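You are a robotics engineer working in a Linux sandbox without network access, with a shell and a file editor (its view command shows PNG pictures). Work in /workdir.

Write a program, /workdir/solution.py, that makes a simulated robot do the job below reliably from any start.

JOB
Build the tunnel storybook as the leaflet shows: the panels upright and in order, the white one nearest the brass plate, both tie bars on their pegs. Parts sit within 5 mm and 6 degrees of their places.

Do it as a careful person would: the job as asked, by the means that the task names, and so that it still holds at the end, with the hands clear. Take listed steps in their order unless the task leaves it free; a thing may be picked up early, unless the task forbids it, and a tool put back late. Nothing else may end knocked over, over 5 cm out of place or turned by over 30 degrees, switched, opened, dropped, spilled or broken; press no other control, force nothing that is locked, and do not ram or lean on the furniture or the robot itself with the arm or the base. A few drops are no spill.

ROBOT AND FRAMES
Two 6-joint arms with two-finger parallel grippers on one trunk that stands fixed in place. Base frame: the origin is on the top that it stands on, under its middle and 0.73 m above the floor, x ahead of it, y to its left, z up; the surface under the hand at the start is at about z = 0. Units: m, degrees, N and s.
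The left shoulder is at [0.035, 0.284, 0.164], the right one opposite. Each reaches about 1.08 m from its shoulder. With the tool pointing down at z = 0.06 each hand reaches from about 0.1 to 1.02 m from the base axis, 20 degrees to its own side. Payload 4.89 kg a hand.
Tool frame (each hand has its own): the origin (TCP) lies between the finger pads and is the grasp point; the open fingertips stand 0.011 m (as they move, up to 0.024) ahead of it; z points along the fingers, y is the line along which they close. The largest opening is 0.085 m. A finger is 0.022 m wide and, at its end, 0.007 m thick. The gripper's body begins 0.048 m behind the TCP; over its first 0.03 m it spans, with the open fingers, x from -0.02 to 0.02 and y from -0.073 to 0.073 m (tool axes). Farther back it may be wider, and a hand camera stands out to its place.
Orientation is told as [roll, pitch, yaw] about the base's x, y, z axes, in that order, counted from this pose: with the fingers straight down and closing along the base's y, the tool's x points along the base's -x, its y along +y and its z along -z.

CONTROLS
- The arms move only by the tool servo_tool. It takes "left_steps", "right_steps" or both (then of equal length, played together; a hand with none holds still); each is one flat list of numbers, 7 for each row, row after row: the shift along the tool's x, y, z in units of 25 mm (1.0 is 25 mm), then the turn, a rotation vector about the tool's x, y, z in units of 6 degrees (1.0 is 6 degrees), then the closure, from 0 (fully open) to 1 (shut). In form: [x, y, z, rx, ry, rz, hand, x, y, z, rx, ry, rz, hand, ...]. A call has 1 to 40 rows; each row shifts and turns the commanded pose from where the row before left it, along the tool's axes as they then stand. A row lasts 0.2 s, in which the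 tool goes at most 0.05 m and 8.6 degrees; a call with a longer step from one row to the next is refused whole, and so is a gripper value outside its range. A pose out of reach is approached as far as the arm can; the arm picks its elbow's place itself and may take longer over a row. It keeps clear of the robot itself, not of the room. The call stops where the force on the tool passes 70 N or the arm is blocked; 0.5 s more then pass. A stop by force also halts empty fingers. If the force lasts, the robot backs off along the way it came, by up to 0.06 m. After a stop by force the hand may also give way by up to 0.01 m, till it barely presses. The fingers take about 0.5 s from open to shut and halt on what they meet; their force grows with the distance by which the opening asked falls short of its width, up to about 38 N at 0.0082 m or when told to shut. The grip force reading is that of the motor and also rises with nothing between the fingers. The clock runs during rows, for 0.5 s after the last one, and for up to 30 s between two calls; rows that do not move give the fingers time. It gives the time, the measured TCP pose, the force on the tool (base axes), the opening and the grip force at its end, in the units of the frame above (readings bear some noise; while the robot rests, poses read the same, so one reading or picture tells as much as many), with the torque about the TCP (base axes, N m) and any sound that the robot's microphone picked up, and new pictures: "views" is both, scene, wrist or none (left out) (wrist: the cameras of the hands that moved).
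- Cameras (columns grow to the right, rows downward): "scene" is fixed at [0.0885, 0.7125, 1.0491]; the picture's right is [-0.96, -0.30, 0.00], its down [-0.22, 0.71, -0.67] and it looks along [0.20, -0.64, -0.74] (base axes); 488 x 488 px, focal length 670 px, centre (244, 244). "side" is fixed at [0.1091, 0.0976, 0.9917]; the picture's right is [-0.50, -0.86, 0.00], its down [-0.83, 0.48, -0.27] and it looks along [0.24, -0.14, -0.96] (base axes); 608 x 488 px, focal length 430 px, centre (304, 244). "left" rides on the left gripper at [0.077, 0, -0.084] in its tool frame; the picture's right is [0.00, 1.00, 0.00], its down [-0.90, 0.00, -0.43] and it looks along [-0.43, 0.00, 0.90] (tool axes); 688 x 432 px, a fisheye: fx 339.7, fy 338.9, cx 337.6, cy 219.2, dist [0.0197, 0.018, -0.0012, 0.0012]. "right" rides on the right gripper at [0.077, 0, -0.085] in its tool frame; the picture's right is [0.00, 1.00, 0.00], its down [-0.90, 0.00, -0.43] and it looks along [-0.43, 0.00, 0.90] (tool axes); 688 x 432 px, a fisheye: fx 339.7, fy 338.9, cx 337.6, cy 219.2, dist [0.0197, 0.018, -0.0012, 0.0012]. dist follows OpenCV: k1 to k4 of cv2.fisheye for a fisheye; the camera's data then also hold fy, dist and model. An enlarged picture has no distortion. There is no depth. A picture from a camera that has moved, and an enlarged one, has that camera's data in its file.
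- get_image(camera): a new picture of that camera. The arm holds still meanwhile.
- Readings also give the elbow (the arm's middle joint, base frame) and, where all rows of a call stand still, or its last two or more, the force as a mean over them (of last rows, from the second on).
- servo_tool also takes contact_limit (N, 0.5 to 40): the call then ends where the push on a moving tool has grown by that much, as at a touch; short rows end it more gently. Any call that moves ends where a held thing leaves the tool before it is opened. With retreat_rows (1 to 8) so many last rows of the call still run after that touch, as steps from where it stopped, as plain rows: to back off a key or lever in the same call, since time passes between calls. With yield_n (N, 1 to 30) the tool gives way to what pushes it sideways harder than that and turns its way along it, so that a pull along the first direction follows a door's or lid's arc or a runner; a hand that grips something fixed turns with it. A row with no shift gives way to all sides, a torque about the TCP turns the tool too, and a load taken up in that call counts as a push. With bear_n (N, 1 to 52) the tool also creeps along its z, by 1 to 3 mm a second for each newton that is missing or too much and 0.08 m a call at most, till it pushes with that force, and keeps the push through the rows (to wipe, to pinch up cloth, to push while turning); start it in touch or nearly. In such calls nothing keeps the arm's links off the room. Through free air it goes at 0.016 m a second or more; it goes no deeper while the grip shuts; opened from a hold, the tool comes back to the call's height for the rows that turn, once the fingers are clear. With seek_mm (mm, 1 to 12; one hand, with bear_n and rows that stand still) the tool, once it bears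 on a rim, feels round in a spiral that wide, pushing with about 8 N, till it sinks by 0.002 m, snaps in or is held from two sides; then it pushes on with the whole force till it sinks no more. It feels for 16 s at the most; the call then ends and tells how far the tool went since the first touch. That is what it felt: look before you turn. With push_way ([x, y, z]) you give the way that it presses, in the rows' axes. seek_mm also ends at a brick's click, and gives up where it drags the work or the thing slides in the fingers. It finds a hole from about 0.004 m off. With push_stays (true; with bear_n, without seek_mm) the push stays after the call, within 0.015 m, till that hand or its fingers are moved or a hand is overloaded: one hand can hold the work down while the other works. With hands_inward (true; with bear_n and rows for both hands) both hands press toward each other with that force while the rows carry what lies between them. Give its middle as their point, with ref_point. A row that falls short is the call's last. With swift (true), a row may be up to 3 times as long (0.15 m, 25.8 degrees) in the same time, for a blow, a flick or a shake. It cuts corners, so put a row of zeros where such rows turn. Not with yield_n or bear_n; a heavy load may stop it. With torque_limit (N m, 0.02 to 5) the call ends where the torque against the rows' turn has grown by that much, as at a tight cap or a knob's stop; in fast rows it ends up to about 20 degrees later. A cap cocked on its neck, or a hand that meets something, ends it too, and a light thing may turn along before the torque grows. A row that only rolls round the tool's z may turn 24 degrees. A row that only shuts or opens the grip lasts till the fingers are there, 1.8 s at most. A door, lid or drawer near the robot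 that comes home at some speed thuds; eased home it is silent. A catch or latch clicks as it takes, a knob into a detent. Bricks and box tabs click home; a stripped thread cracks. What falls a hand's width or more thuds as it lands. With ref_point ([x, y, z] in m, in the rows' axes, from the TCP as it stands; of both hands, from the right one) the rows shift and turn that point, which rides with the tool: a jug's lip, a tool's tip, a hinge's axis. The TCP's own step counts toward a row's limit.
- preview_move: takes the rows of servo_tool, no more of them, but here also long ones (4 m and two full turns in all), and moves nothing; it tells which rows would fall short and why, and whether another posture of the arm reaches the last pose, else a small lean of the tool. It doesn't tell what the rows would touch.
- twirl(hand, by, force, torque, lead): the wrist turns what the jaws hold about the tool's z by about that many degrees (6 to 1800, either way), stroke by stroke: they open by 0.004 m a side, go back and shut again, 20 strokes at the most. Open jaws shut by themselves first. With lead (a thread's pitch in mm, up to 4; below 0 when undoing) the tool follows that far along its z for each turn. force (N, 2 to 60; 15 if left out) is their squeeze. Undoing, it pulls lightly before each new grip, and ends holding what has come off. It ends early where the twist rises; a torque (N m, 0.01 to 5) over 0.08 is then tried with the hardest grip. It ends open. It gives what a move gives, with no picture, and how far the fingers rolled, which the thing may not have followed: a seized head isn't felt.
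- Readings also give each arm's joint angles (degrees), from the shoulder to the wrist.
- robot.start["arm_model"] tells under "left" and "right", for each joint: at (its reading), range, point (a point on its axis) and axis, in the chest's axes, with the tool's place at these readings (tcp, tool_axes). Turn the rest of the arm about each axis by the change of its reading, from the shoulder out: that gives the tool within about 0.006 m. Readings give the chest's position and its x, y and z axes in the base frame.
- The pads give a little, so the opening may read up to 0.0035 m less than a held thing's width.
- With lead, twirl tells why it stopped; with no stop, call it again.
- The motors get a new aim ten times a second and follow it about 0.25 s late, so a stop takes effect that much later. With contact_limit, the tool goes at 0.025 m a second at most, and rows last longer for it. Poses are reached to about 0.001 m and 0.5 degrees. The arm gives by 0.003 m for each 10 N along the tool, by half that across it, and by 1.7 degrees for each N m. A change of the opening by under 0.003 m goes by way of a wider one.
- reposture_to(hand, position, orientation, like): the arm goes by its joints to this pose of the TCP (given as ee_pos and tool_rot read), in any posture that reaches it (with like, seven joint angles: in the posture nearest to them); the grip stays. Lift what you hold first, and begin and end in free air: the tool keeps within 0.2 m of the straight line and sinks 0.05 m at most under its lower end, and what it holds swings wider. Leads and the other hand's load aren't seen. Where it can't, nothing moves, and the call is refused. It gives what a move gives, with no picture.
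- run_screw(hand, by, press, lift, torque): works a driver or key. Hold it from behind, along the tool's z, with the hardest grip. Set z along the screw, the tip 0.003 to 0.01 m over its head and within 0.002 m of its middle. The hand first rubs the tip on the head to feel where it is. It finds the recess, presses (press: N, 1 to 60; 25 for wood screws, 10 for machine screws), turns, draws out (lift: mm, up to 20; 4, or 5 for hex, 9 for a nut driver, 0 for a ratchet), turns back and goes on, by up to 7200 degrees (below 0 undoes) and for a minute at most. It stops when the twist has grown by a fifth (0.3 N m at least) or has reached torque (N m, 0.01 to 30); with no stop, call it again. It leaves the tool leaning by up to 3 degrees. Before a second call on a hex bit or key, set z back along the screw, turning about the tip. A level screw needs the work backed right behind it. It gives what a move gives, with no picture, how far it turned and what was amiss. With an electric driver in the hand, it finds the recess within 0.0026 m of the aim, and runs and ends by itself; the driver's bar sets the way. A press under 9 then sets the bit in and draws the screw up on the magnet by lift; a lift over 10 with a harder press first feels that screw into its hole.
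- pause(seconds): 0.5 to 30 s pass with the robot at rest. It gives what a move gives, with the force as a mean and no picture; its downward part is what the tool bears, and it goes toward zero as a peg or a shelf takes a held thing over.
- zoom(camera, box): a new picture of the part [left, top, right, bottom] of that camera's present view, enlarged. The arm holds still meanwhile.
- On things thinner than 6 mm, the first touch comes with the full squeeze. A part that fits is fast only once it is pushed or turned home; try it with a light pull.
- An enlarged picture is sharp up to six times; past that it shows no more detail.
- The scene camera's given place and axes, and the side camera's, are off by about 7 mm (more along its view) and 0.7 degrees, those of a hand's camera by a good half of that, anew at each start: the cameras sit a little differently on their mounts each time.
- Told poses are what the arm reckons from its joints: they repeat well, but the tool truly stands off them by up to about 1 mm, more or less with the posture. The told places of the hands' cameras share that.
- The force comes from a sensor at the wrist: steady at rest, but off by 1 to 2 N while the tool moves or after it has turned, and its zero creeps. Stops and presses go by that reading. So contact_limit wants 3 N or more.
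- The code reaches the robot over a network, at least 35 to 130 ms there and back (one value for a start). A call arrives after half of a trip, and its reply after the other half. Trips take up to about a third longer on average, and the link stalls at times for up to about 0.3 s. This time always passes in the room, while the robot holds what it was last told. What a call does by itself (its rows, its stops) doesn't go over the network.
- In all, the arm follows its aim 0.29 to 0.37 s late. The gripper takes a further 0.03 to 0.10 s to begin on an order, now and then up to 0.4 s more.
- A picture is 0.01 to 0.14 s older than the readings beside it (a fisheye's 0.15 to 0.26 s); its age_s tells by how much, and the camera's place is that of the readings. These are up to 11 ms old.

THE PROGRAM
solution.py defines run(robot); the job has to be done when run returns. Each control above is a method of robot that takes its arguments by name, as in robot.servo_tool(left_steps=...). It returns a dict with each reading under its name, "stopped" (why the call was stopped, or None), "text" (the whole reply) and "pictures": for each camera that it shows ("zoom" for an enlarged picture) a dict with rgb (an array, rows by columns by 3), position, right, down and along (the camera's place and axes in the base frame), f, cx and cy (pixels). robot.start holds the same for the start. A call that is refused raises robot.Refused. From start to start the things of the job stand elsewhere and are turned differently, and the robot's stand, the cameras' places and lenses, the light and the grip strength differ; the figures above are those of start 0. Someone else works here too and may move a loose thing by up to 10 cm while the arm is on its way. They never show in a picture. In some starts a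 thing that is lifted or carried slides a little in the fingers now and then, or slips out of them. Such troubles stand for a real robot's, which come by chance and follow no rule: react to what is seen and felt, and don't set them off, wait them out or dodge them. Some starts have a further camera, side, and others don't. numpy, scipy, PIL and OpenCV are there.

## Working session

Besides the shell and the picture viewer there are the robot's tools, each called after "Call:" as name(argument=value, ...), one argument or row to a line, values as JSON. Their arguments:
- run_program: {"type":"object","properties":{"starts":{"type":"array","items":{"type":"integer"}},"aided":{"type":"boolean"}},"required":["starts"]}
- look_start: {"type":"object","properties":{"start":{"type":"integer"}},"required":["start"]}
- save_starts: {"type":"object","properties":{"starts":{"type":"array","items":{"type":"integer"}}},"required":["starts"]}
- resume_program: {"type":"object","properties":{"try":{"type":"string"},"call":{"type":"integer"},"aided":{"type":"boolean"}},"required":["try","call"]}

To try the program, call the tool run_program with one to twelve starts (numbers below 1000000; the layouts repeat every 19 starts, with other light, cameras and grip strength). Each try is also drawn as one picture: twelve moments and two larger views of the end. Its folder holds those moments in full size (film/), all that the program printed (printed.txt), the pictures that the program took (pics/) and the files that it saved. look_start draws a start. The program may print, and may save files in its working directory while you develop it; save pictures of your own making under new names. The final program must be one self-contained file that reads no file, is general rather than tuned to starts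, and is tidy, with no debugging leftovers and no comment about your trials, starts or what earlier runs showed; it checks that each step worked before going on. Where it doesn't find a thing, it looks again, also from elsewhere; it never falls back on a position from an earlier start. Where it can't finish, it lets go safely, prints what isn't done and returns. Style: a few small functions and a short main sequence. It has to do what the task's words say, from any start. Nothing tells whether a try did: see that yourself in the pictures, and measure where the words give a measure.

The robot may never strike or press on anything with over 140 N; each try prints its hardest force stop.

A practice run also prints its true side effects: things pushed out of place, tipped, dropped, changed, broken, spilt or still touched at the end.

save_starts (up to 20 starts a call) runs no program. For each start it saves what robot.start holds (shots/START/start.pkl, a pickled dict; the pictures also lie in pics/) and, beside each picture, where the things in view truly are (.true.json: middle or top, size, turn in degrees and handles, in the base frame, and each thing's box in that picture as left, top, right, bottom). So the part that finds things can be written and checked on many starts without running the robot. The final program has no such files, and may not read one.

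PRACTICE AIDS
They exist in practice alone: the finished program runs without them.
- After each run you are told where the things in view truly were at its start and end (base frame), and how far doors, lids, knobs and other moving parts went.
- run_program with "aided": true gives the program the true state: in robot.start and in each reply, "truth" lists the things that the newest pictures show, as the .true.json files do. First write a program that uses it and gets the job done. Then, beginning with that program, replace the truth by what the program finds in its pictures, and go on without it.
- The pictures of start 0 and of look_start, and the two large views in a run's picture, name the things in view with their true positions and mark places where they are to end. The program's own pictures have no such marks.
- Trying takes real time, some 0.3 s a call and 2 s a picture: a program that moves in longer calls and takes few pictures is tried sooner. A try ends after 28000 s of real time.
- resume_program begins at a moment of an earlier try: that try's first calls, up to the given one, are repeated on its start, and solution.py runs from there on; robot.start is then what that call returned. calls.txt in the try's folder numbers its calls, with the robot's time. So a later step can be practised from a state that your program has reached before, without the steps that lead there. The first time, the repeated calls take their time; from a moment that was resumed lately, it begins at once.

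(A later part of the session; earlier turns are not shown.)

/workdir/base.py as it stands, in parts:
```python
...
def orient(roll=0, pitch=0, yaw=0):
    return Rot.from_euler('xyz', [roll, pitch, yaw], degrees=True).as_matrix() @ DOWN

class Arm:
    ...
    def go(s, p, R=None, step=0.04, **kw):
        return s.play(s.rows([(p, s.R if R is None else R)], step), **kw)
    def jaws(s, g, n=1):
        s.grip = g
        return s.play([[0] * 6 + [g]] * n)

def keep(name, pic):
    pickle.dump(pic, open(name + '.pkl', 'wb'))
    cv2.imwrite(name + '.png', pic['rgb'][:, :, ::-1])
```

Call:
run_program(
  starts=[1],
  aided=true,
)

```text
start 1: the program ran to its end; ended at 10 s after 13 calls; force stops 0; side effects: none; picture: runs/003_start1/film.png
truly, at the start (base frame, m): black pleated side middle [0.501, 0.162, 0.069], turned -175.0 degrees; black pleated side middle [0.457, -0.307, 0.069], turned -176.0 degrees; white painted panel middle [0.362, -0.314, 0.051], turned -86.0 degrees; green painted panel middle [0.317, 0.146, 0.051], turned -85.0 degrees; yellow painted panel middle [0.272, -0.321, 0.051], turned -86.0 degrees; teal painted panel middle [0.452, 0.158, 0.051], turned -85.0 degrees; pink painted panel middle [0.407, -0.311, 0.051], turned -86.0 degrees; blue painted panel middle [0.362, 0.15, 0.051], turned -85.0 degrees; red painted panel middle [0.317, -0.317, 0.051], turned -86.0 degrees; orange painted panel middle [0.407, 0.154, 0.051], turned -85.0 degrees; dark tie bar middle [0.18, -0.067, 0.005], turned 81.0 degrees; dark tie bar middle [0.528, -0.055, 0.005], turned -93.0 degrees; storybook leaflet middle [0.671, -0.031, 0.133], turned -89.0 degrees; brown front cover middle [0.54, 0.442, 0.014], turned -90.0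 degrees; orange page flap middle [0.455, 0.42, 0.012], turned to -0.0 degrees (shut 180.0, open 0.0); dark wooden plinth middle [0.39, -0.062, 0.019], turned -90.0 degrees
truly, at the end (base frame, m): black pleated side middle [0.501, 0.162, 0.069], turned -175.0 degrees; black pleated side middle [0.457, -0.307, 0.069], turned -176.0 degrees; white painted panel middle [0.362, -0.314, 0.051], turned -86.0 degrees; green painted panel middle [0.317, 0.146, 0.051], turned -85.0 degrees; yellow painted panel middle [0.272, -0.321, 0.051], turned -86.0 degrees; teal painted panel middle [0.452, 0.158, 0.051], turned -85.0 degrees; pink painted panel middle [0.407, -0.311, 0.051], turned -86.0 degrees; blue painted panel middle [0.362, 0.15, 0.051], turned -85.0 degrees; red painted panel middle [0.317, -0.317, 0.051], turned -86.0 degrees; orange painted panel middle [0.407, 0.154, 0.051], turned -85.0 degrees; dark tie bar middle [0.18, -0.067, 0.005], turned 81.0 degrees; dark tie bar middle [0.528, -0.055, 0.005], turned -93.0 degrees; slotted rack middle [0.37, -0.313, 0.01], turned -86.0 degrees; dark wooden plinth middle [0.39, -0.062, 0.019], turned -90.0 degrees; brown front cover middle [0.54, 0.442, 0.014], turned -90.0 degrees; storybook leaflet middle [0.671, -0.031, 0.133], turned -89.0 degrees
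truly, parts that move: orange page flap turns from 180 (shut) to 0 (open) degrees: -0 at the start, -0 to -0 on the way, -0 at the end
painted panel", "centre": [0.272, -0.321, 0.051], "size": [0.119, 0.002, 0.092], "yaw": -86.0, "tilt": 0, "foot_top_z": [0.005, 0.097]}, {"name": "teal painted panel", "centre": [0.452, 0.158, 0.051], "size": [0.119, 0.002, 0.092], "yaw": -85.0, "tilt": 0, "foot_top_z": [0.005, 0.097]}, {"name": "pink painted panel", "centre": [0.407, -0.311, 0.051], "size": [0.119, 0.002, 0.092], "yaw": -86.0, "tilt": 0, "foot_top_z": [0.005, 0.097]}, {"name": "blue painted panel", "centre": [0.362, 0.15, 0.051], "size": [0.119, 0.002, 0.092], "yaw": -85.0, "tilt": 0, "foot_top_z": [0.005, 0.097]}, {"name": "red painted panel", "centre": [0.317, -0.317, 0.051], "size": [0.119, 0.002, 0.092], "yaw": -86.0, "tilt": 0, "foot_top_z": [0.005, 0.097]}, {"name": "orange painted panel", "centre": [0.407, 0.154, 0.051], "size": [0.119, 0.002, 0.092], "yaw": -85.0, "tilt": 0, "foot_top_z": [0.005, 0.097]}, {"name": "dark tie bar", "centre": [0.18, -0.067, 0.005], "size": [0.148, 0.014, 0.01], "yaw": 81.0, "tilt": 0, "foot_top_z": [0.0, 0.01]}, {"name": "dark tie bar", "centre": [0.528, -0.055, 0.005], "size": [0.148, 0.014, 0.01], "yaw": -93.0, "tilt": 0, "foot_top_z": [0.0, 0.01]}, {"name": "dark wooden plinth", "centre": [0.39, -0.062, 0.019], "size": [0.156, 0.156, 0.026], "yaw": -90.0, "tilt": 0, "foot_top_z": [0.006, 0.032]}, {"name": "slotted rack", "centre": [0.415, 0.155, 0.01], "size": [0.15, 0.23, 0.02], "yaw": -85.0, "tilt": 0, "foot_top_z": [0.0, 0.02]}, {"name": "storybook leaflet", "centre": [0.671, -0.031, 0.133], "size": [0.42, 0.193, 0.265], "yaw": -89.0, "tilt": 0, "foot_top_z": [0.0, 0.265]}, {"name": "slotted rack", "centre": [0.37, -0.313, 0.01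], "size": [0.15, 0.23, 0.02], "yaw": -86.0, "tilt": 0, "foot_top_z": [0.0, 0.02]}]
t: 5.9
left_ee_pos: [0.6327, 0.3301, 0.2992]
left_tool_rot: [0.0, 0.0, 0.0]
left_contact_force: [0.0, -0.4, 0.4]
left_torque: [0.08, 0.0, 0.03]
left_gripper_width: 0.0853
left_grasp_force: 0.1
left_joint angles: [-4.4, 10.1, 0.0, 86.0, 96.0, 90.0, -4.4]
left_elbow: [0.1351, 0.419, 0.582]
right_ee_pos: [0.4, -0.063, 0.1704]
right_tool_rot: [0.1, 24.7, 0.1]
right_contact_force: [0.5, 0.1, -0.3]
right_torque: [-0.01, 0.08, 0.02]
right_gripper_width: 0.0853
right_grasp_force: 0.0
right_joint angles: [25.3, 13.1, 0.0, 99.3, 89.9, 79.7, 23.2]
right_elbow: [0.1439, -0.3719, 0.578]
right joints allow a turn about the tool's z of: [150.0, -190.0]
chest position: [0.0002, -0.0, 0.1641]
chest axes: [[1.0, 0.0, 0.0], [0.0, 1.0, 0.0], [0.0, 0.0, 1.0]]
```

```bash
cd /workdir/runs/003_start1; ls . pics; head -c 2500 printed.txt; cat calls.txt | cut -c1-200; python3 -c "
import cv2,numpy as np
a=[cv2.imread(n+'.png')[::-1,::-1] for n in ['leaf','plinth','rack','sidetop']]
cv2.imwrite('/workdir/pics/a.png',np.vstack([np.hstack(a[:2]),np.hstack(a[2:])]))
a=[cv2.imread(f'leafz{n}.png') for n in range(4)]; print([i.shape for i in a])
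a=[cv2.resize(i,a[0].shape[1::-1]) for i in a]
cv2.imwrite('/workdir/pics/b.png',np.vstack([np.hstack(a[:2]),np.hstack(a[2:])])[::-1,::-1])
"
```

```text
.:
calls.txt
film
film.png
leaf.pkl
leaf.png
leafz0.pkl
leafz0.png
leafz1.pkl
leafz1.png
leafz2.pkl
leafz2.png
leafz3.pkl
leafz3.png
pics
plinth.pkl
plinth.png
printed.txt
rack.pkl
rack.png
sidetop.pkl
sidetop.png
solution.py

pics:
000_left.json
000_left.png
000_right.json
000_right.png
000_scene.json
000_scene.png
000_side.json
000_side.png
003_right.json
003_right.png
004_zoom.json
004_zoom.png
005_zoom.json
005_zoom.png
006_zoom.json
006_zoom.png
007_zoom.json
007_zoom.png
010_right.json
010_right.png
012_right.json
012_right.png
014_right.json
014_right.png
t: 3.0
left_ee_pos: [0.6327, 0.33, 0.2992]
left_tool_rot: [0.0, 0.0, 0.0]
left_contact_force: [0.5, -0.2, 0.2]
left_torque: [0.05, 0.07, 0.02]
left_gripper_width: 0.0853
left_grasp_force: 0.1
left_joint angles: [-4.5, 10.1, 0.0, 85.9, 96.0, 90.0, -4.4]
left_elbow: [0.1351, 0.419, 0.582]
right_ee_pos: [0.47, -0.0301, 0.3005]
right_tool_rot: [0.4, -24.6, -0.2]
right_contact_force: [-0.5, 0.1, -0.1]
right_torque: [0.0, -0.11, -0.02]
right_gripper_width: 0.0853
right_grasp_force: 0.0
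right_joint angles: [35.8, 0.9, 0.0, 104.4, 125.8, 103.8, 33.4]
right_elbow: [0.061, -0.4111, 0.589]
right joints allow a turn about the tool's z of: [140.0, -200.0]
chest position: [0.0002, -0.0, 0.1641]
chest axes: [[1.0, 0.0, 0.0], [0.0, 1.0, 0.0], [0.0, 0.0, 1.0]]
taken
dict_keys(['stopped', 'text', 'taken', 'truth', 'pictures'])
{'position': array([ 0.3648, -0.0306,  0.3435]), 'right': array([0.0018, 1.    , 0.0027]), 'down': array([ 0.6386, -0.0032,  0.7695]), 'along': array([ 7.695e-01,  2.000e-04, -6.386e-01]), 'f': 912.8, 'cx': 20.6, 'cy': 308.6, 'age_s': 0.225, 'rgb': (688, 688, 3)}
[{"name": "black pleated side", "centre": [0.501, 0.162, 0.069], "size": [0.014, 0.142, 0.128], "yaw": -175.0, "tilt": 3, "foot_top_z": [0.005, 0.133]}, {"name": "black pleated side", "centre": [0.457, -0.307, 0.069], "size": [0.014, 0.142, 0.128], "yaw": -176.0, "tilt": 3, "foot_top_z": [0.005, 0.133]}, {"name": "white painted panel", "centre": [0.362, -0.314, 0.051], "size": [0.119, 0.002, 0.092], "yaw": -86.0, "tilt": 0, "foot_top_z": [0.005, 0.097]}, {"name": "green painted panel", "centre": [0.317, 0.146, 0.051], "size": [0.119, 0.002, 0.092], "yaw": -85.0, "tilt": 0, "foot_top_z": [0.005, 0.097]}, {"name": "yellow painted panel", "centre": [0.272, -0.321, 0.051], "size": [0.119, 0.002, 0.092], "yaw": -86.0, "tilt": 0, "foot_top_z": [0.005, 0.097]}, {"name": "teal painted panel", "centre": [0.452, 0.158, 0.051], "size": [0.119, 0.002, 0.092], "yaw": -85.0, "tilt": 0, "foot_top_z": [0.005, 0.097]}, {"name": "pink painted panel", "centre": [0.407, -0.311, 0.051], "size": [0.119, 0.002, 0.092], "yaw": -86.0, "tilt": 0, "foot_top_z": [0.005, 0.097]}, {"name": "blue painted panel", "centre": [0.362, 0.15, 0.051], "size": [0.119, 0.002, 0.092], "yaw": -85.0, "tilt": 0, "foot_top_z":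 [0.005, 0.097]}, {"name": "red painted panel", "centre": [0.317, -0.317, 0.051], "size": [0.119, 0.002, 0.092], "yaw": -86.0, "tilt": 0, "foot_top_z": [0.005, 0.097]}, {"name": "orange painted panel", "centre": [0.1 1.5 s servo_tool
2 3.0 s servo_tool
3 3.1 s get_image
4 3.3 s zoom
5 3.4 s zoom
6 3.6 s zoom
7 3.7 s zoom
8 5.9 s servo_tool
9 6.0 s get_image
10 8.2 s servo_tool
11 8.3 s get_image
12 9.9 s servo_tool
13 10.0 s get_image
[(688, 688, 3), (688, 688, 3), (688, 688, 3), (688, 688, 3)]
```

View /workdir/pics/a.png

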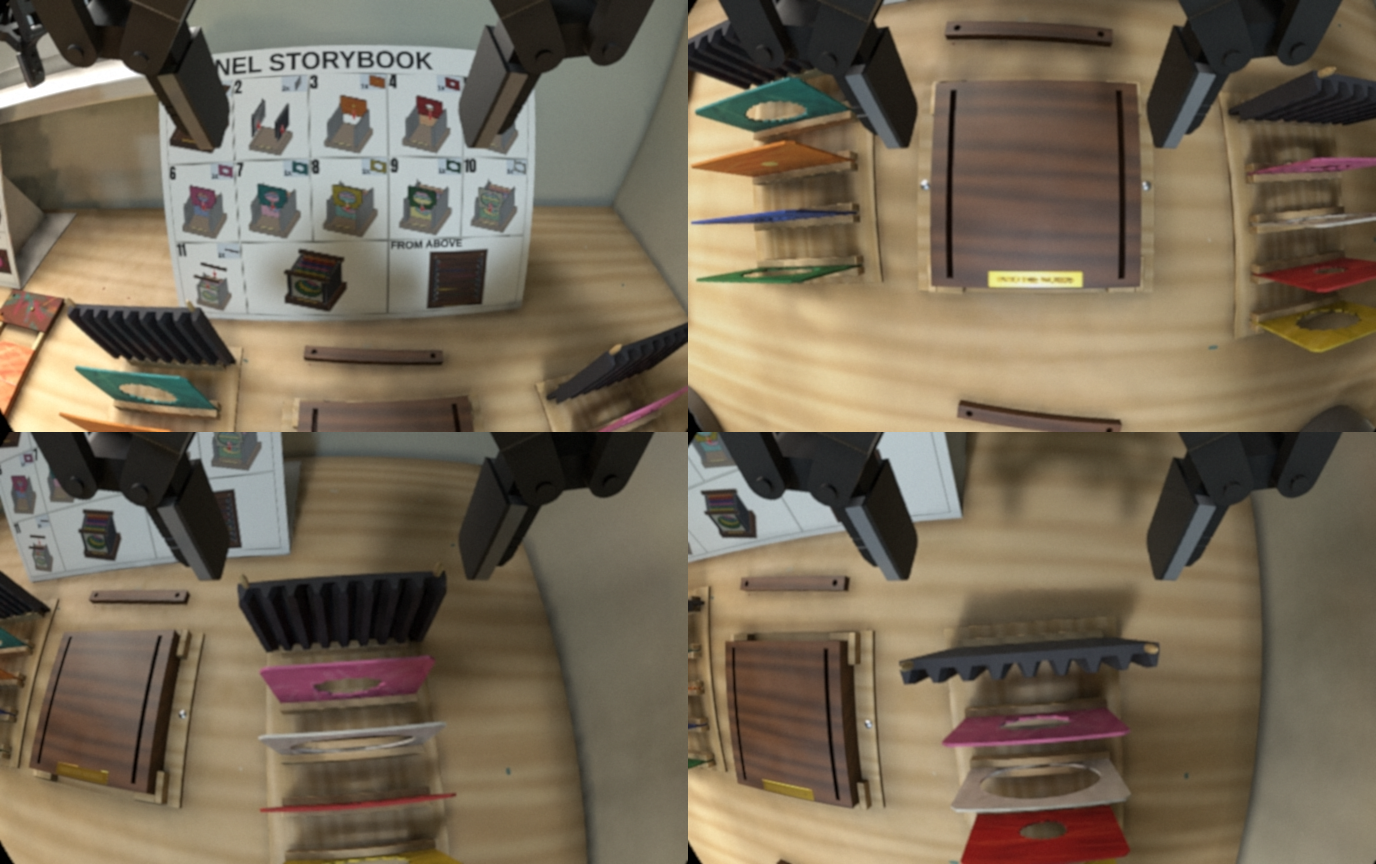

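View /workdir/pics/b.png

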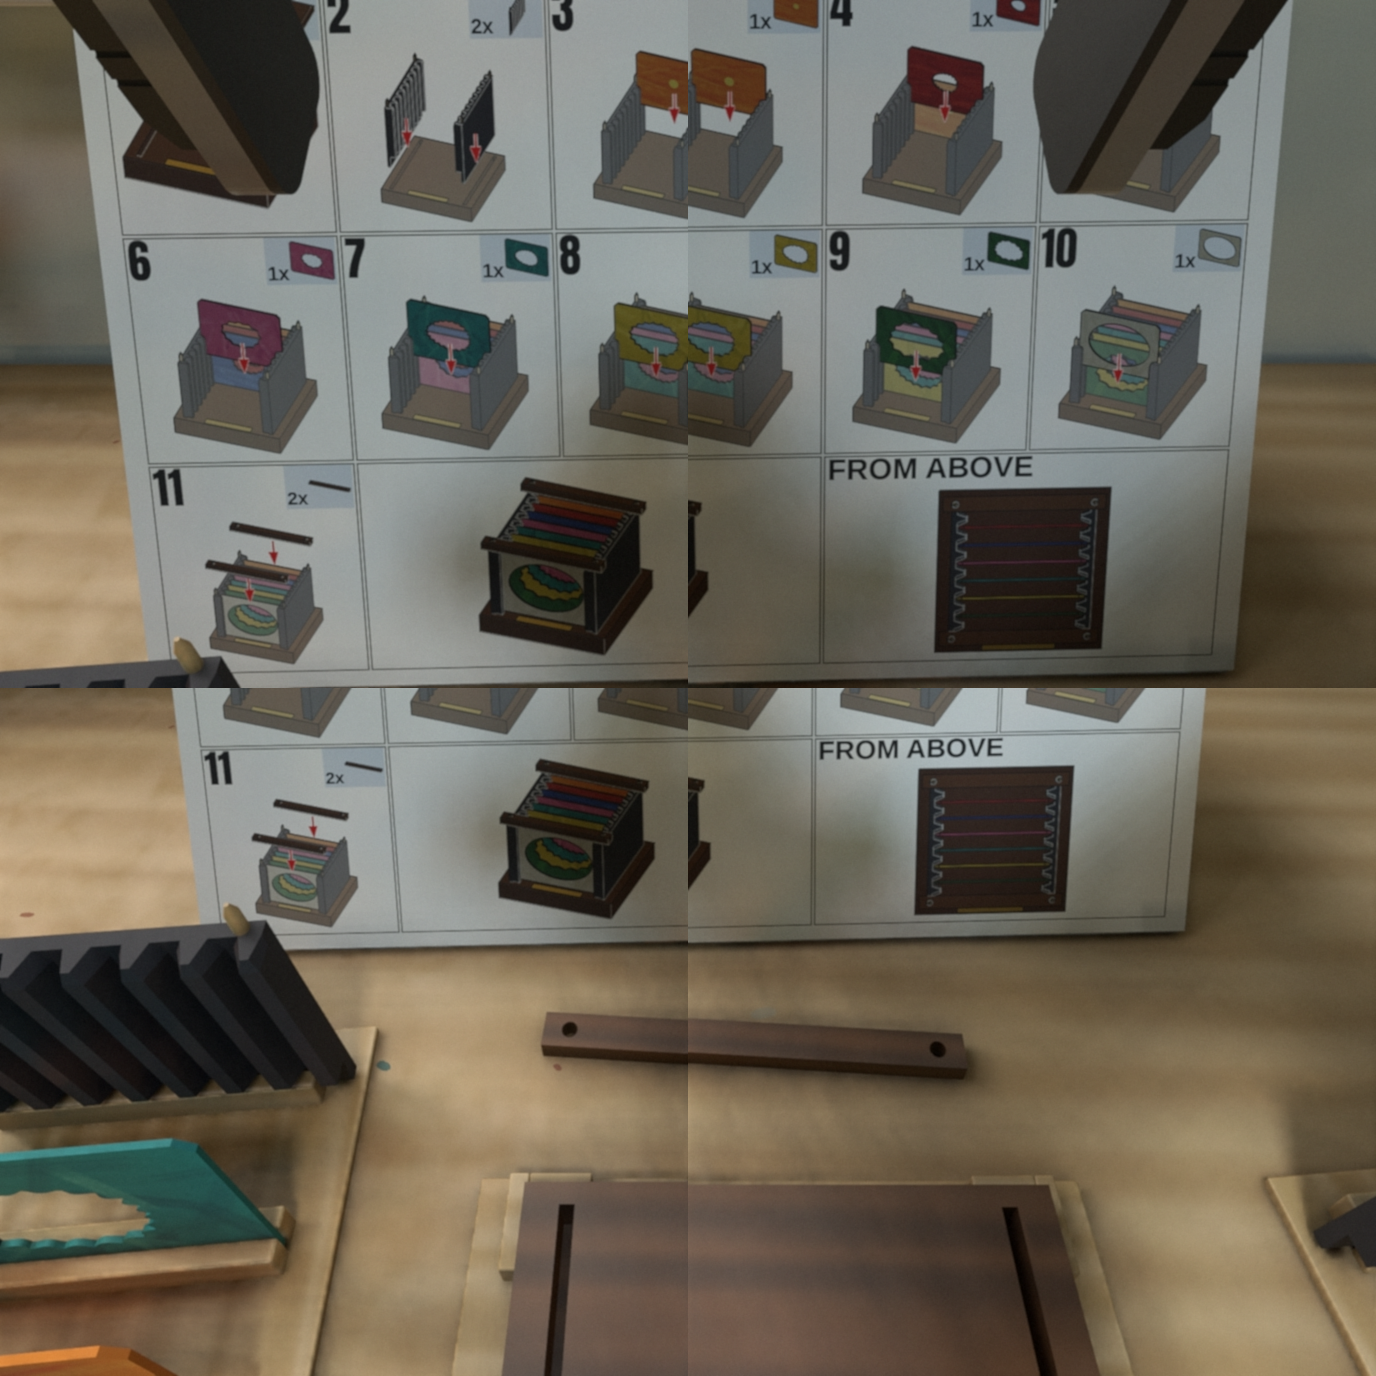

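```bash
cd /workdir; cat >> base.py <<'E'

def fish_px(pic, cam_pts):
    c = np.atleast_2d(cam_pts); r = np.hypot(c[:,0], c[:,1]); th = np.arctan2(r, c[:,2]); k = pic['dist']
    d = th*(1+k[0]*th**2+k[1]*th**4+k[2]*th**6+k[3]*th**8)/np.maximum(r,1e-9)
    return np.c_[pic['cx']+pic['f']*d*c[:,0], pic['cy']+pic['fy']*d*c[:,1]]
def mount(arm):
    st = arm.robot.start; pic = st['pictures'][arm.name]
    R = orient(*st[arm.name+'_tool_rot']); p = np.array(st[arm.name+'_ee_pos'])
    return R.T@(pic['position']-p), R.T@np.c_[pic['right'],pic['down'],pic['along']], pic
def zoom_at(arm, P, size, name):
    t, C, pic = mount(arm)
    c = C.T@(arm.R.T@(np.array(P)-arm.p)-t)
    u = fish_px(pic, c)[0]; h = pic['f']*np.arctan(size/2/np.linalg.norm(c))
    box=[max(0,u[0]-h),max(0,u[1]-h),min(688,u[0]+h),min(432,u[1]+h)]
    z = arm.robot.zoom(camera=arm.name, box=[int(v) for v in box])['pictures']['zoom']
    z['p'], z['R'], z['box'] = arm.p, arm.R, box
    keep(name, z)
def full(arm, name):
    z = arm.robot.get_image(camera=arm.name)['pictures'][arm.name]; z['p'], z['R'] = arm.p, arm.R; keep(name, z)
def view(arm, P, dist, R):
    t, C, _ = mount(arm)
    arm.go(np.array(P) - R@C[:,2]*dist - R@t, R); arm.jaws(arm.grip)
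E
cat base.py > solution.py; cat >> solution.py <<'E'
def run(robot):
    L, R = Arm(robot, 'left'), Arm(robot, 'right')
    P=[0.39,-0.062,0.032]
    L.go([0.42,0.5,0.35])
    R.go([0.45, -0.1, 0.34])
    for i,(d,pi,ya) in enumerate([(0.24,25,0),(0.24,0,0),(0.24,0,80),(0.24,25,80),(0.24,0,-80),(0.24,25,-80)]):
        view(R,P,d,orient(0,pi,ya)); zoom_at(R,P,0.2,f'cR{i}'); print(R.p, R.last['right_tool_rot'], R.last['right_joint angles'])
    S=np.array([0.457,-0.307,0.125])
    R.go([0.45,-0.3,0.25],orient(0,25,0))
    view(R,S,0.19,orient(0,25,4)); zoom_at(R,S,0.16,'s0')
    view(R,S,0.19,orient(0,0,4)); zoom_at(R,S,0.16,'s1')
    view(R,S,0.19,orient(0,-25,4)); zoom_at(R,S,0.16,'s2')
    view(R,S,0.19,orient(0,0,-86)); zoom_at(R,S,0.16,'s3')
    R.go([0.459,-0.307,0.17],orient(0,0,-86)); R.jaws(0.55)
    print('w',R.width)
    R.go([0.459,-0.307,0.11],orient(0,0,-86),step=0.02); full(R,'g0'); R.jaws(1); R.jaws(1); print(R.last['text']); full(R,'g1')
    R.go([0.459,-0.307,0.30],step=0.02); R.go([0.35,-0.1,0.30],orient(0,0,0)); full(R,'g2')
    H=R.p+[0,0,-0.045]
    for i,(ya) in enumerate([0,-45,-90,-135,-179]):
        R.go(R.p,orient(0,0,ya))
        if i==0: view(L,H,0.27,orient(0,-60,-90)); print(L.last['text'])
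        R.jaws(1); print(R.p,R.last['right_tool_rot'])
        zoom_at(L,H,0.17,f'h{i}')
        if ya==-90: zoom_at(L,H+[0,0.07,-0.05],0.05,'h5')
E
```

```text
(no output)
```

Call:
run_program(
  starts=[1],
  aided=true,
)

```text
start 1: the program ran to its end; ended at 68 s after 61 calls; force stops 0; side effects: tb side is still touched; picture: runs/004_start1/film.png
truly, at the start (base frame, m): black pleated side middle [0.501, 0.162, 0.069], turned -175.0 degrees; black pleated side middle [0.457, -0.307, 0.069], turned -176.0 degrees; white painted panel middle [0.362, -0.314, 0.051], turned -86.0 degrees; green painted panel middle [0.317, 0.146, 0.051], turned -85.0 degrees; yellow painted panel middle [0.272, -0.321, 0.051], turned -86.0 degrees; teal painted panel middle [0.452, 0.158, 0.051], turned -85.0 degrees; pink painted panel middle [0.407, -0.311, 0.051], turned -86.0 degrees; blue painted panel middle [0.362, 0.15, 0.051], turned -85.0 degrees; red painted panel middle [0.317, -0.317, 0.051], turned -86.0 degrees; orange painted panel middle [0.407, 0.154, 0.051], turned -85.0 degrees; dark tie bar middle [0.18, -0.067, 0.005], turned 81.0 degrees; dark tie bar middle [0.528, -0.055, 0.005], turned -93.0 degrees; storybook leaflet middle [0.671, -0.031, 0.133], turned -89.0 degrees; brown front cover middle [0.54, 0.442, 0.014], turned -90.0 degrees; orange page flap middle [0.455, 0.42, 0.012], turned to -0.0 degrees (shut 180.0, open 0.0); dark wooden plinth middle [0.39, -0.062, 0.019], turned -90.0 degrees
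truly, at the end (base frame, m): black pleated side middle [0.501, 0.162, 0.069], turned -175.0 degrees; black pleated side middle [0.351, -0.1, 0.258], turned 124.0 degrees; white painted panel middle [0.361, -0.314, 0.051], turned -86.0 degrees; green painted panel middle [0.317, 0.146, 0.051], turned -85.0 degrees; yellow painted panel middle [0.272, -0.321, 0.051], turned -86.0 degrees; teal painted panel middle [0.452, 0.158, 0.051], turned -85.0 degrees; pink painted panel middle [0.406, -0.311, 0.051], turned -86.0 degrees; blue painted panel middle [0.362, 0.15, 0.051], turned -85.0 degrees; red painted panel middle [0.317, -0.317, 0.051], turned -86.0 degrees; orange painted panel middle [0.407, 0.154, 0.051], turned -85.0 degrees; dark tie bar middle [0.18, -0.067, 0.005], turned 81.0 degrees; dark tie bar middle [0.528, -0.055, 0.005], turned -93.0 degrees; dark wooden plinth middle [0.39, -0.062, 0.019], turned -90.0 degrees; slotted rack middle [0.415, 0.155, 0.01], turned -85.0 degrees; slotted rack middle [0.369, -0.313, 0.01], turned -86.0 degrees; storybook leaflet middle [0.671, -0.031, 0.133], turned -89.0 degrees
truly, parts that move: orange page flap turns from 180 (shut) to 0 (open) degrees: -0 at the start, -0 to -0 on the way, -0 at the end
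[ 0.4216 -0.0612  0.164 ] [0.2, 25.2, 0.2] [24.4, 16.0, 0.0, 96.5, 89.4, 79.7, 22.2]
[ 0.3637 -0.0612  0.1648] [0.1, -0.1, -0.2] [33.2, 0.4, 0.0, 117.3, 117.8, 90.0, 33.4]
[ 0.3846 -0.0886  0.1647] [0.0, 0.0, 79.9] [28.8, -0.4, 0.0, 118.1, 117.7, 89.9, -51.1]
[ 0.3948 -0.0299  0.1635] [-0.4, 25.1, 80.1] [41.7, 18.2, 0.0, 94.4, 92.8, 105.6, -35.8]
[ 0.3858 -0.0361  0.1657] [-0.4, 0.3, -79.9] [34.0, 5.1, 0.0, 112.2, 117.0, 89.6, 113.9]
[ 0.396  -0.0931  0.1646] [0.4, 24.7, -80.0] [14.1, -4.8, 0.0, 126.7, 124.2, 65.4, 94.8]
w 0.0385
t: 44.5
left_ee_pos: [0.42, 0.5001, 0.3503]
left_tool_rot: [0.0, 0.0, 0.0]
left_contact_force: [-0.1, -0.4, 0.1]
left_mean force: [-0.05, -0.29, 0.1]
left_torque: [0.08, -0.01, 0.01]
left_gripper_width: 0.0853
left_grasp_force: 0.2
left_joint angles: [-33.9, -20.3, 0.0, 105.9, 85.6, 90.0, -33.8]
left_elbow: [-0.058, 0.3319, 0.5629]
right_ee_pos: [0.459, -0.3073, 0.1104]
right_tool_rot: [0.0, 0.3, -86.0]
right_contact_force: [-0.2, 2.5, 5.2]
right_mean force: [-0.25, 2.63, 5.23]
right_torque: [-0.33, -0.17, -0.05]
right_gripper_width: 0.014
right_grasp_force: 30.9
right_joint angles: [-3.2, -2.8, 0.0, 129.8, 126.9, 89.7, 82.7]
right_elbow: [0.0398, -0.412, 0.589]
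right joints allow a turn about the tool's z of: [90.0, -250.0]
chest position: [0.0002, -0.0, 0.1641]
chest axes: [[1.0, 0.0, 0.0], [0.0, 1.0, 0.0], [0.0, 0.0, 1.0]]
t: 55.8
left_ee_pos: [0.3523, 0.058, 0.297]
left_tool_rot: [-0.4, -59.9, -89.5]
left_contact_force: [0.7, -0.2, 2.4]
left_mean force: [0.66, -0.01, 2.28]
left_torque: [0.41, -0.06, -0.18]
left_gripper_width: 0.0853
left_grasp_force: 0.1
left_joint angles: [3.6, -22.2, 0.0, 134.7, 118.8, 30.3, -82.5]
left_elbow: [-0.1001, 0.4228, 0.5581]
right_ee_pos: [0.3509, -0.0999, 0.2991]
right_tool_rot: [0.0, 0.2, -0.2]
right_contact_force: [-0.3, -0.3, -1.1]
right_mean force: [-0.28, -0.21, -0.76]
right_torque: [0.06, -0.06, 0.0]
right_gripper_width: 0.014
right_grasp_force: 31.2
right_joint angles: [29.6, -10.6, 0.0, 106.5, 95.7, 89.9, 29.8]
right_elbow: [-0.0109, -0.4532, 0.582]
left joints allow a turn about the tool's z of: [90.0, -250.0]
chest position: [0.0002, -0.0, 0.1641]
chest axes: [[1.0, 0.0, 0.0], [0.0, 1.0, 0.0], [0.0, 0.0, 1.0]]
[ 0.3509 -0.0999  0.2991] [0.0, 0.2, -0.2]
[ 0.3509 -0.0999  0.2987] [-0.3, -0.1, -45.0]
[ 0.351  -0.0998  0.2997] [0.0, -0.1, -89.7]
[ 0.3511 -0.0998  0.2994] [-0.3, 0.4, -135.0]
[ 0.3517 -0.1007  0.2995] [-0.2, 0.3, -145.9]
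```

```bash
cd /workdir; cat > mos.py <<'E'
import sys,cv2,numpy as np
# mos.py out cols size files...   (suffix ~ = turn 180)
out,cols,size=sys.argv[1],int(sys.argv[2]),int(sys.argv[3])
ims=[]
for f in sys.argv[4:]:
    fl=f.endswith('~'); f=f.rstrip('~')
    i=cv2.imread(f if f.endswith(('.png','.jpg')) else f+'.png')
    if fl: i=i[::-1,::-1]
    s=size/max(i.shape[:2]); i=cv2.resize(i,None,fx=s,fy=s,interpolation=cv2.INTER_AREA)
    i=(255*(i/255.)**0.7).astype(np.uint8)
    cv2.putText(i,f.split('/')[-1],(3,14),0,0.5,(0,255,255),1)
    ims.append(i)
H=max(i.shape[0] for i in ims)
ims=[cv2.copyMakeBorder(i,0,H-i.shape[0],0,size-i.shape[1],cv2.BORDER_CONSTANT) for i in ims]
while len(ims)%cols: ims.append(ims[0]*0)
cv2.imwrite('/workdir/pics/'+out+'.png',np.vstack([np.hstack(ims[r:r+cols]) for r in range(0,len(ims),cols)]))
E
cd runs/004_start1; python3 ../../mos.py a 2 688 s0~ s1~ s2~ s3~;  python3 ../../mos.py b 3 600 h0~ h1~ h2~ h3~ h5~ g2~
```

```text
(no output)
```

View /workdir/pics/a.png

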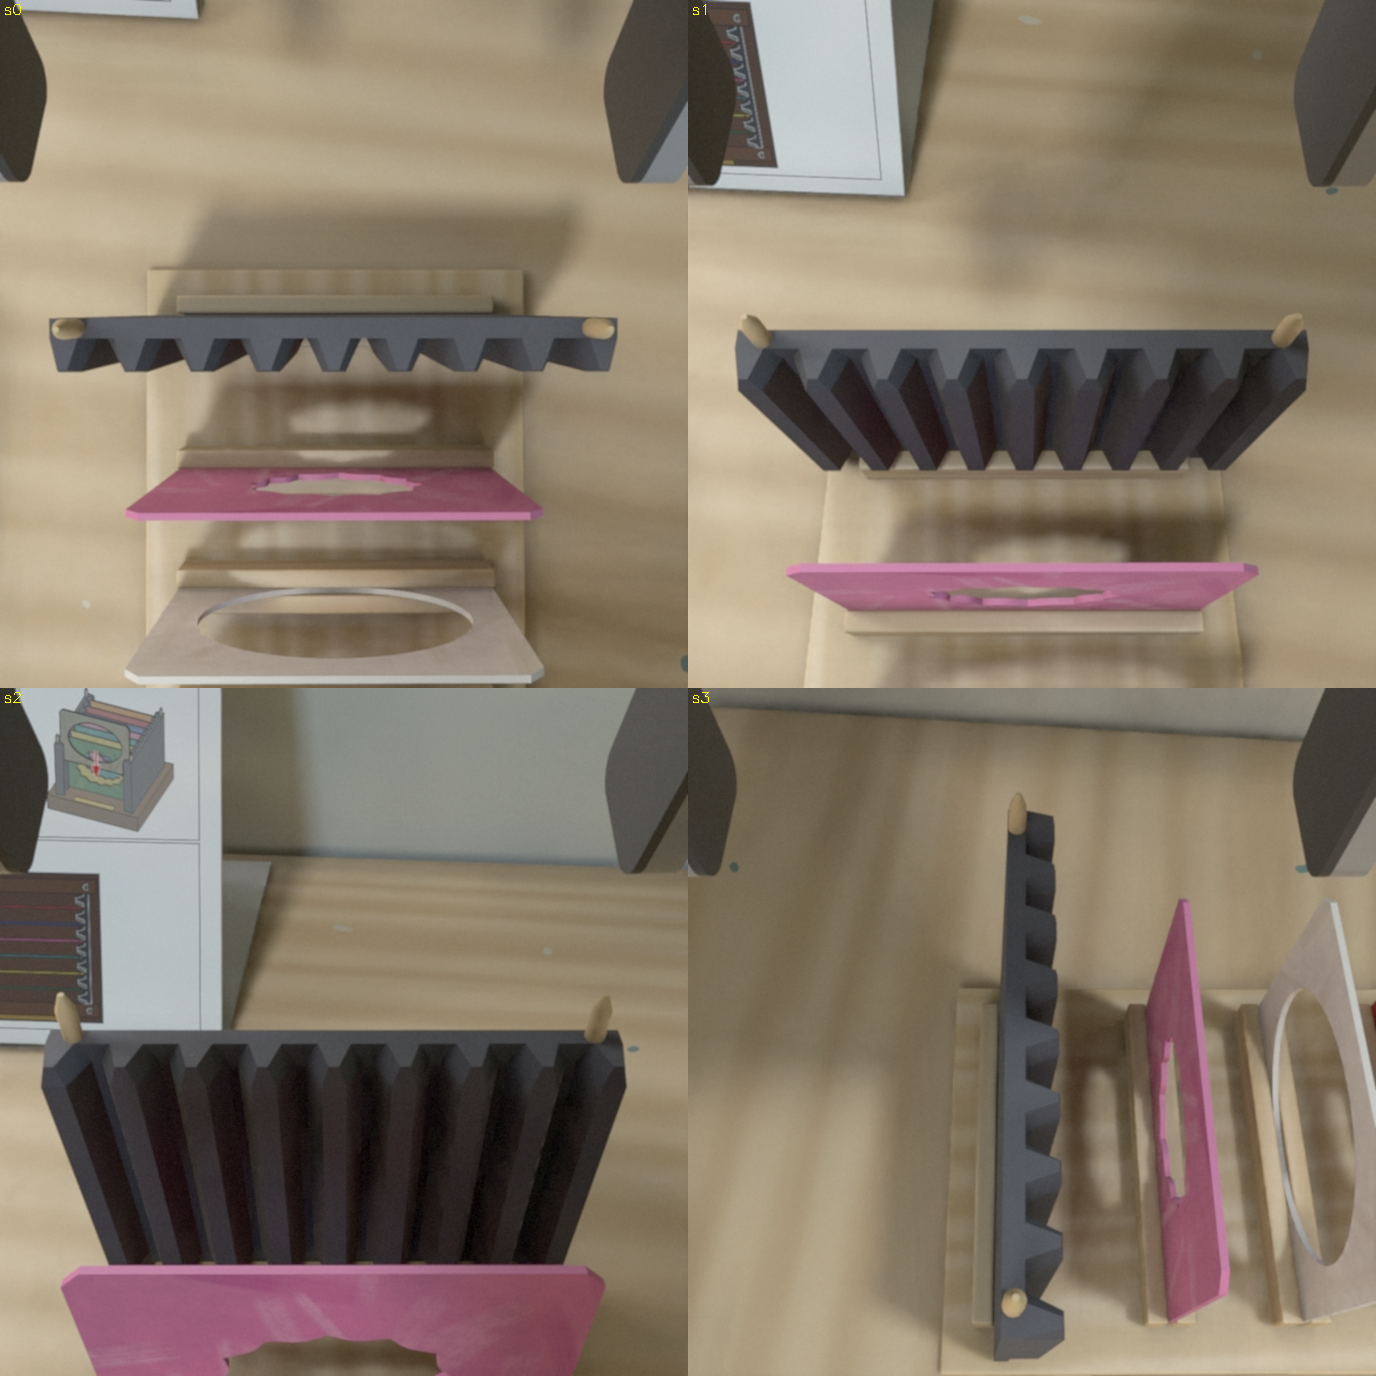

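View /workdir/pics/b.png

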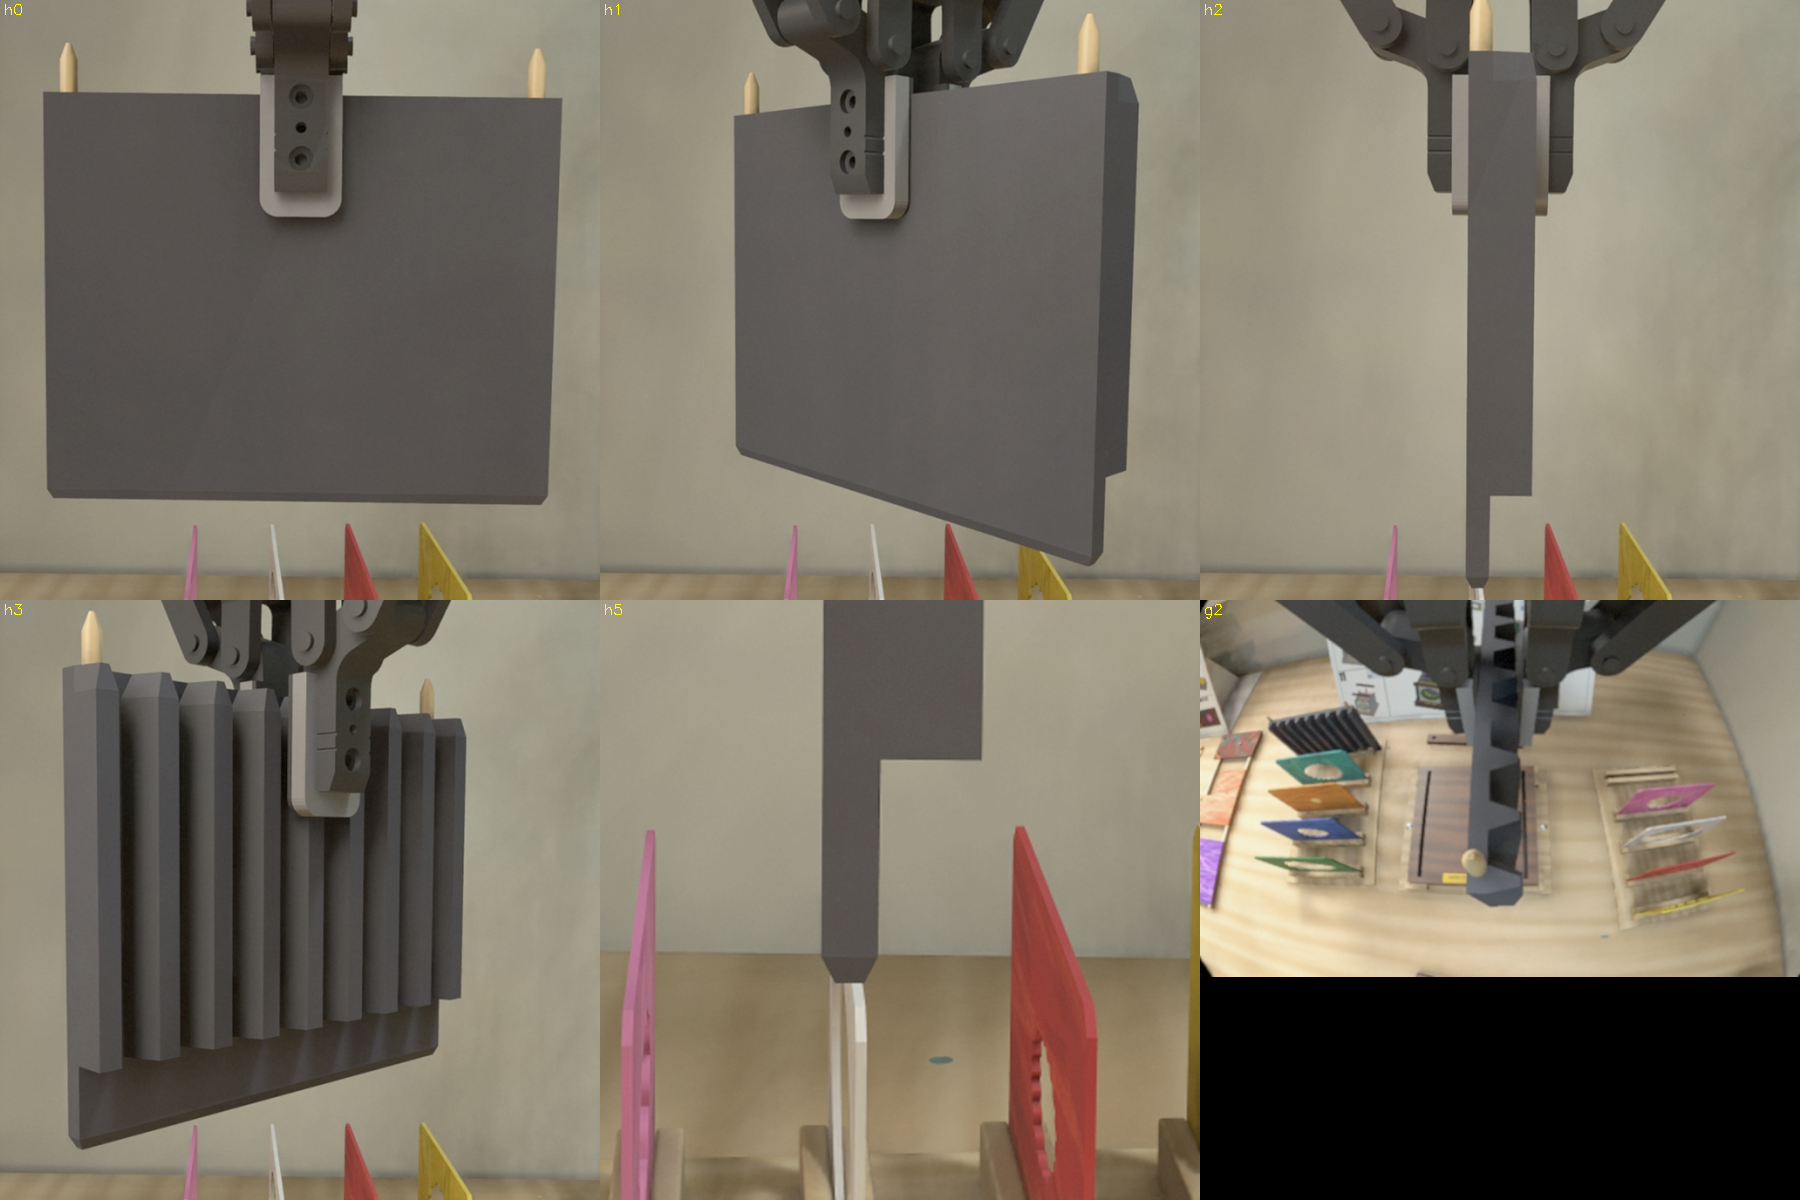

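```bash
cd /workdir/runs/004_start1; python3 ../../mos.py a 2 688 cR0 cR2; python3 -c "
import pickle,numpy as np
np.set_printoptions(precision=4,suppress=True)
from scipy.spatial.transform import Rotation as Rot
for n in ['cR%d'%i for i in range(6)]+['s0','s1','g2']:
    z=pickle.load(open(n+'.pkl','rb')); C=np.c_[z['right'],z['down'],z['along']]
    print(n,z['R'].T@(z['position']-z['p']), Rot.from_matrix(z['R'].T@C).as_euler('xyz',degrees=True),z['f'],z['cx'],z['cy'],np.array(z.get('box',0)))
"
```

```text
cR0 [ 0.0762 -0.0003 -0.0833] [-25.6244   0.0286  90.0557] 784.5 348.4 341.6 [202.65    86.3183 470.6747 354.3431]
cR1 [ 0.077  -0.0001 -0.0836] [-25.586   -0.047   90.0739] 783.3 347.0 347.4 [202.5945  84.032  471.3292 352.7667]
cR2 [ 0.0772 -0.0001 -0.0835] [-25.4996  -0.0862  90.0488] 781.3 345.6 343.0 [203.1696  85.6428 471.5737 354.047 ]
cR3 [ 0.0765 -0.0003 -0.0835] [-25.5337  -0.1108  90.1138] 781.7 342.6 345.9 [204.1948  84.5215 472.7837 353.1104]
cR4 [ 0.0769 -0.0001 -0.0833] [-25.5222   0.1538  90.0414] 788.1 341.2 345.9 [205.1799  85.2105 472.8906 352.9212]
cR5 [ 0.0763  0.0003 -0.0838] [-25.4818   0.1157  90.0241] 784.1 348.4 347.4 [202.3987  84.7474 470.1149 352.4636]
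s0 [ 0.0763 -0.0001 -0.0835] [-25.5995  -0.0087  90.0219] 774.6 345.6 348.7 [202.317   82.6895 472.6919 353.0644]
s1 [ 0.0771 -0.0002 -0.0833] [-25.6654  -0.0779  90.0909] 776.6 344.0 344.6 [202.3102  84.0659 473.1977 354.9534]
g2 [ 0.0767 -0.0001 -0.0837] [-25.5936   0.0341  90.0555] 339.7 337.6 219.2 0
```

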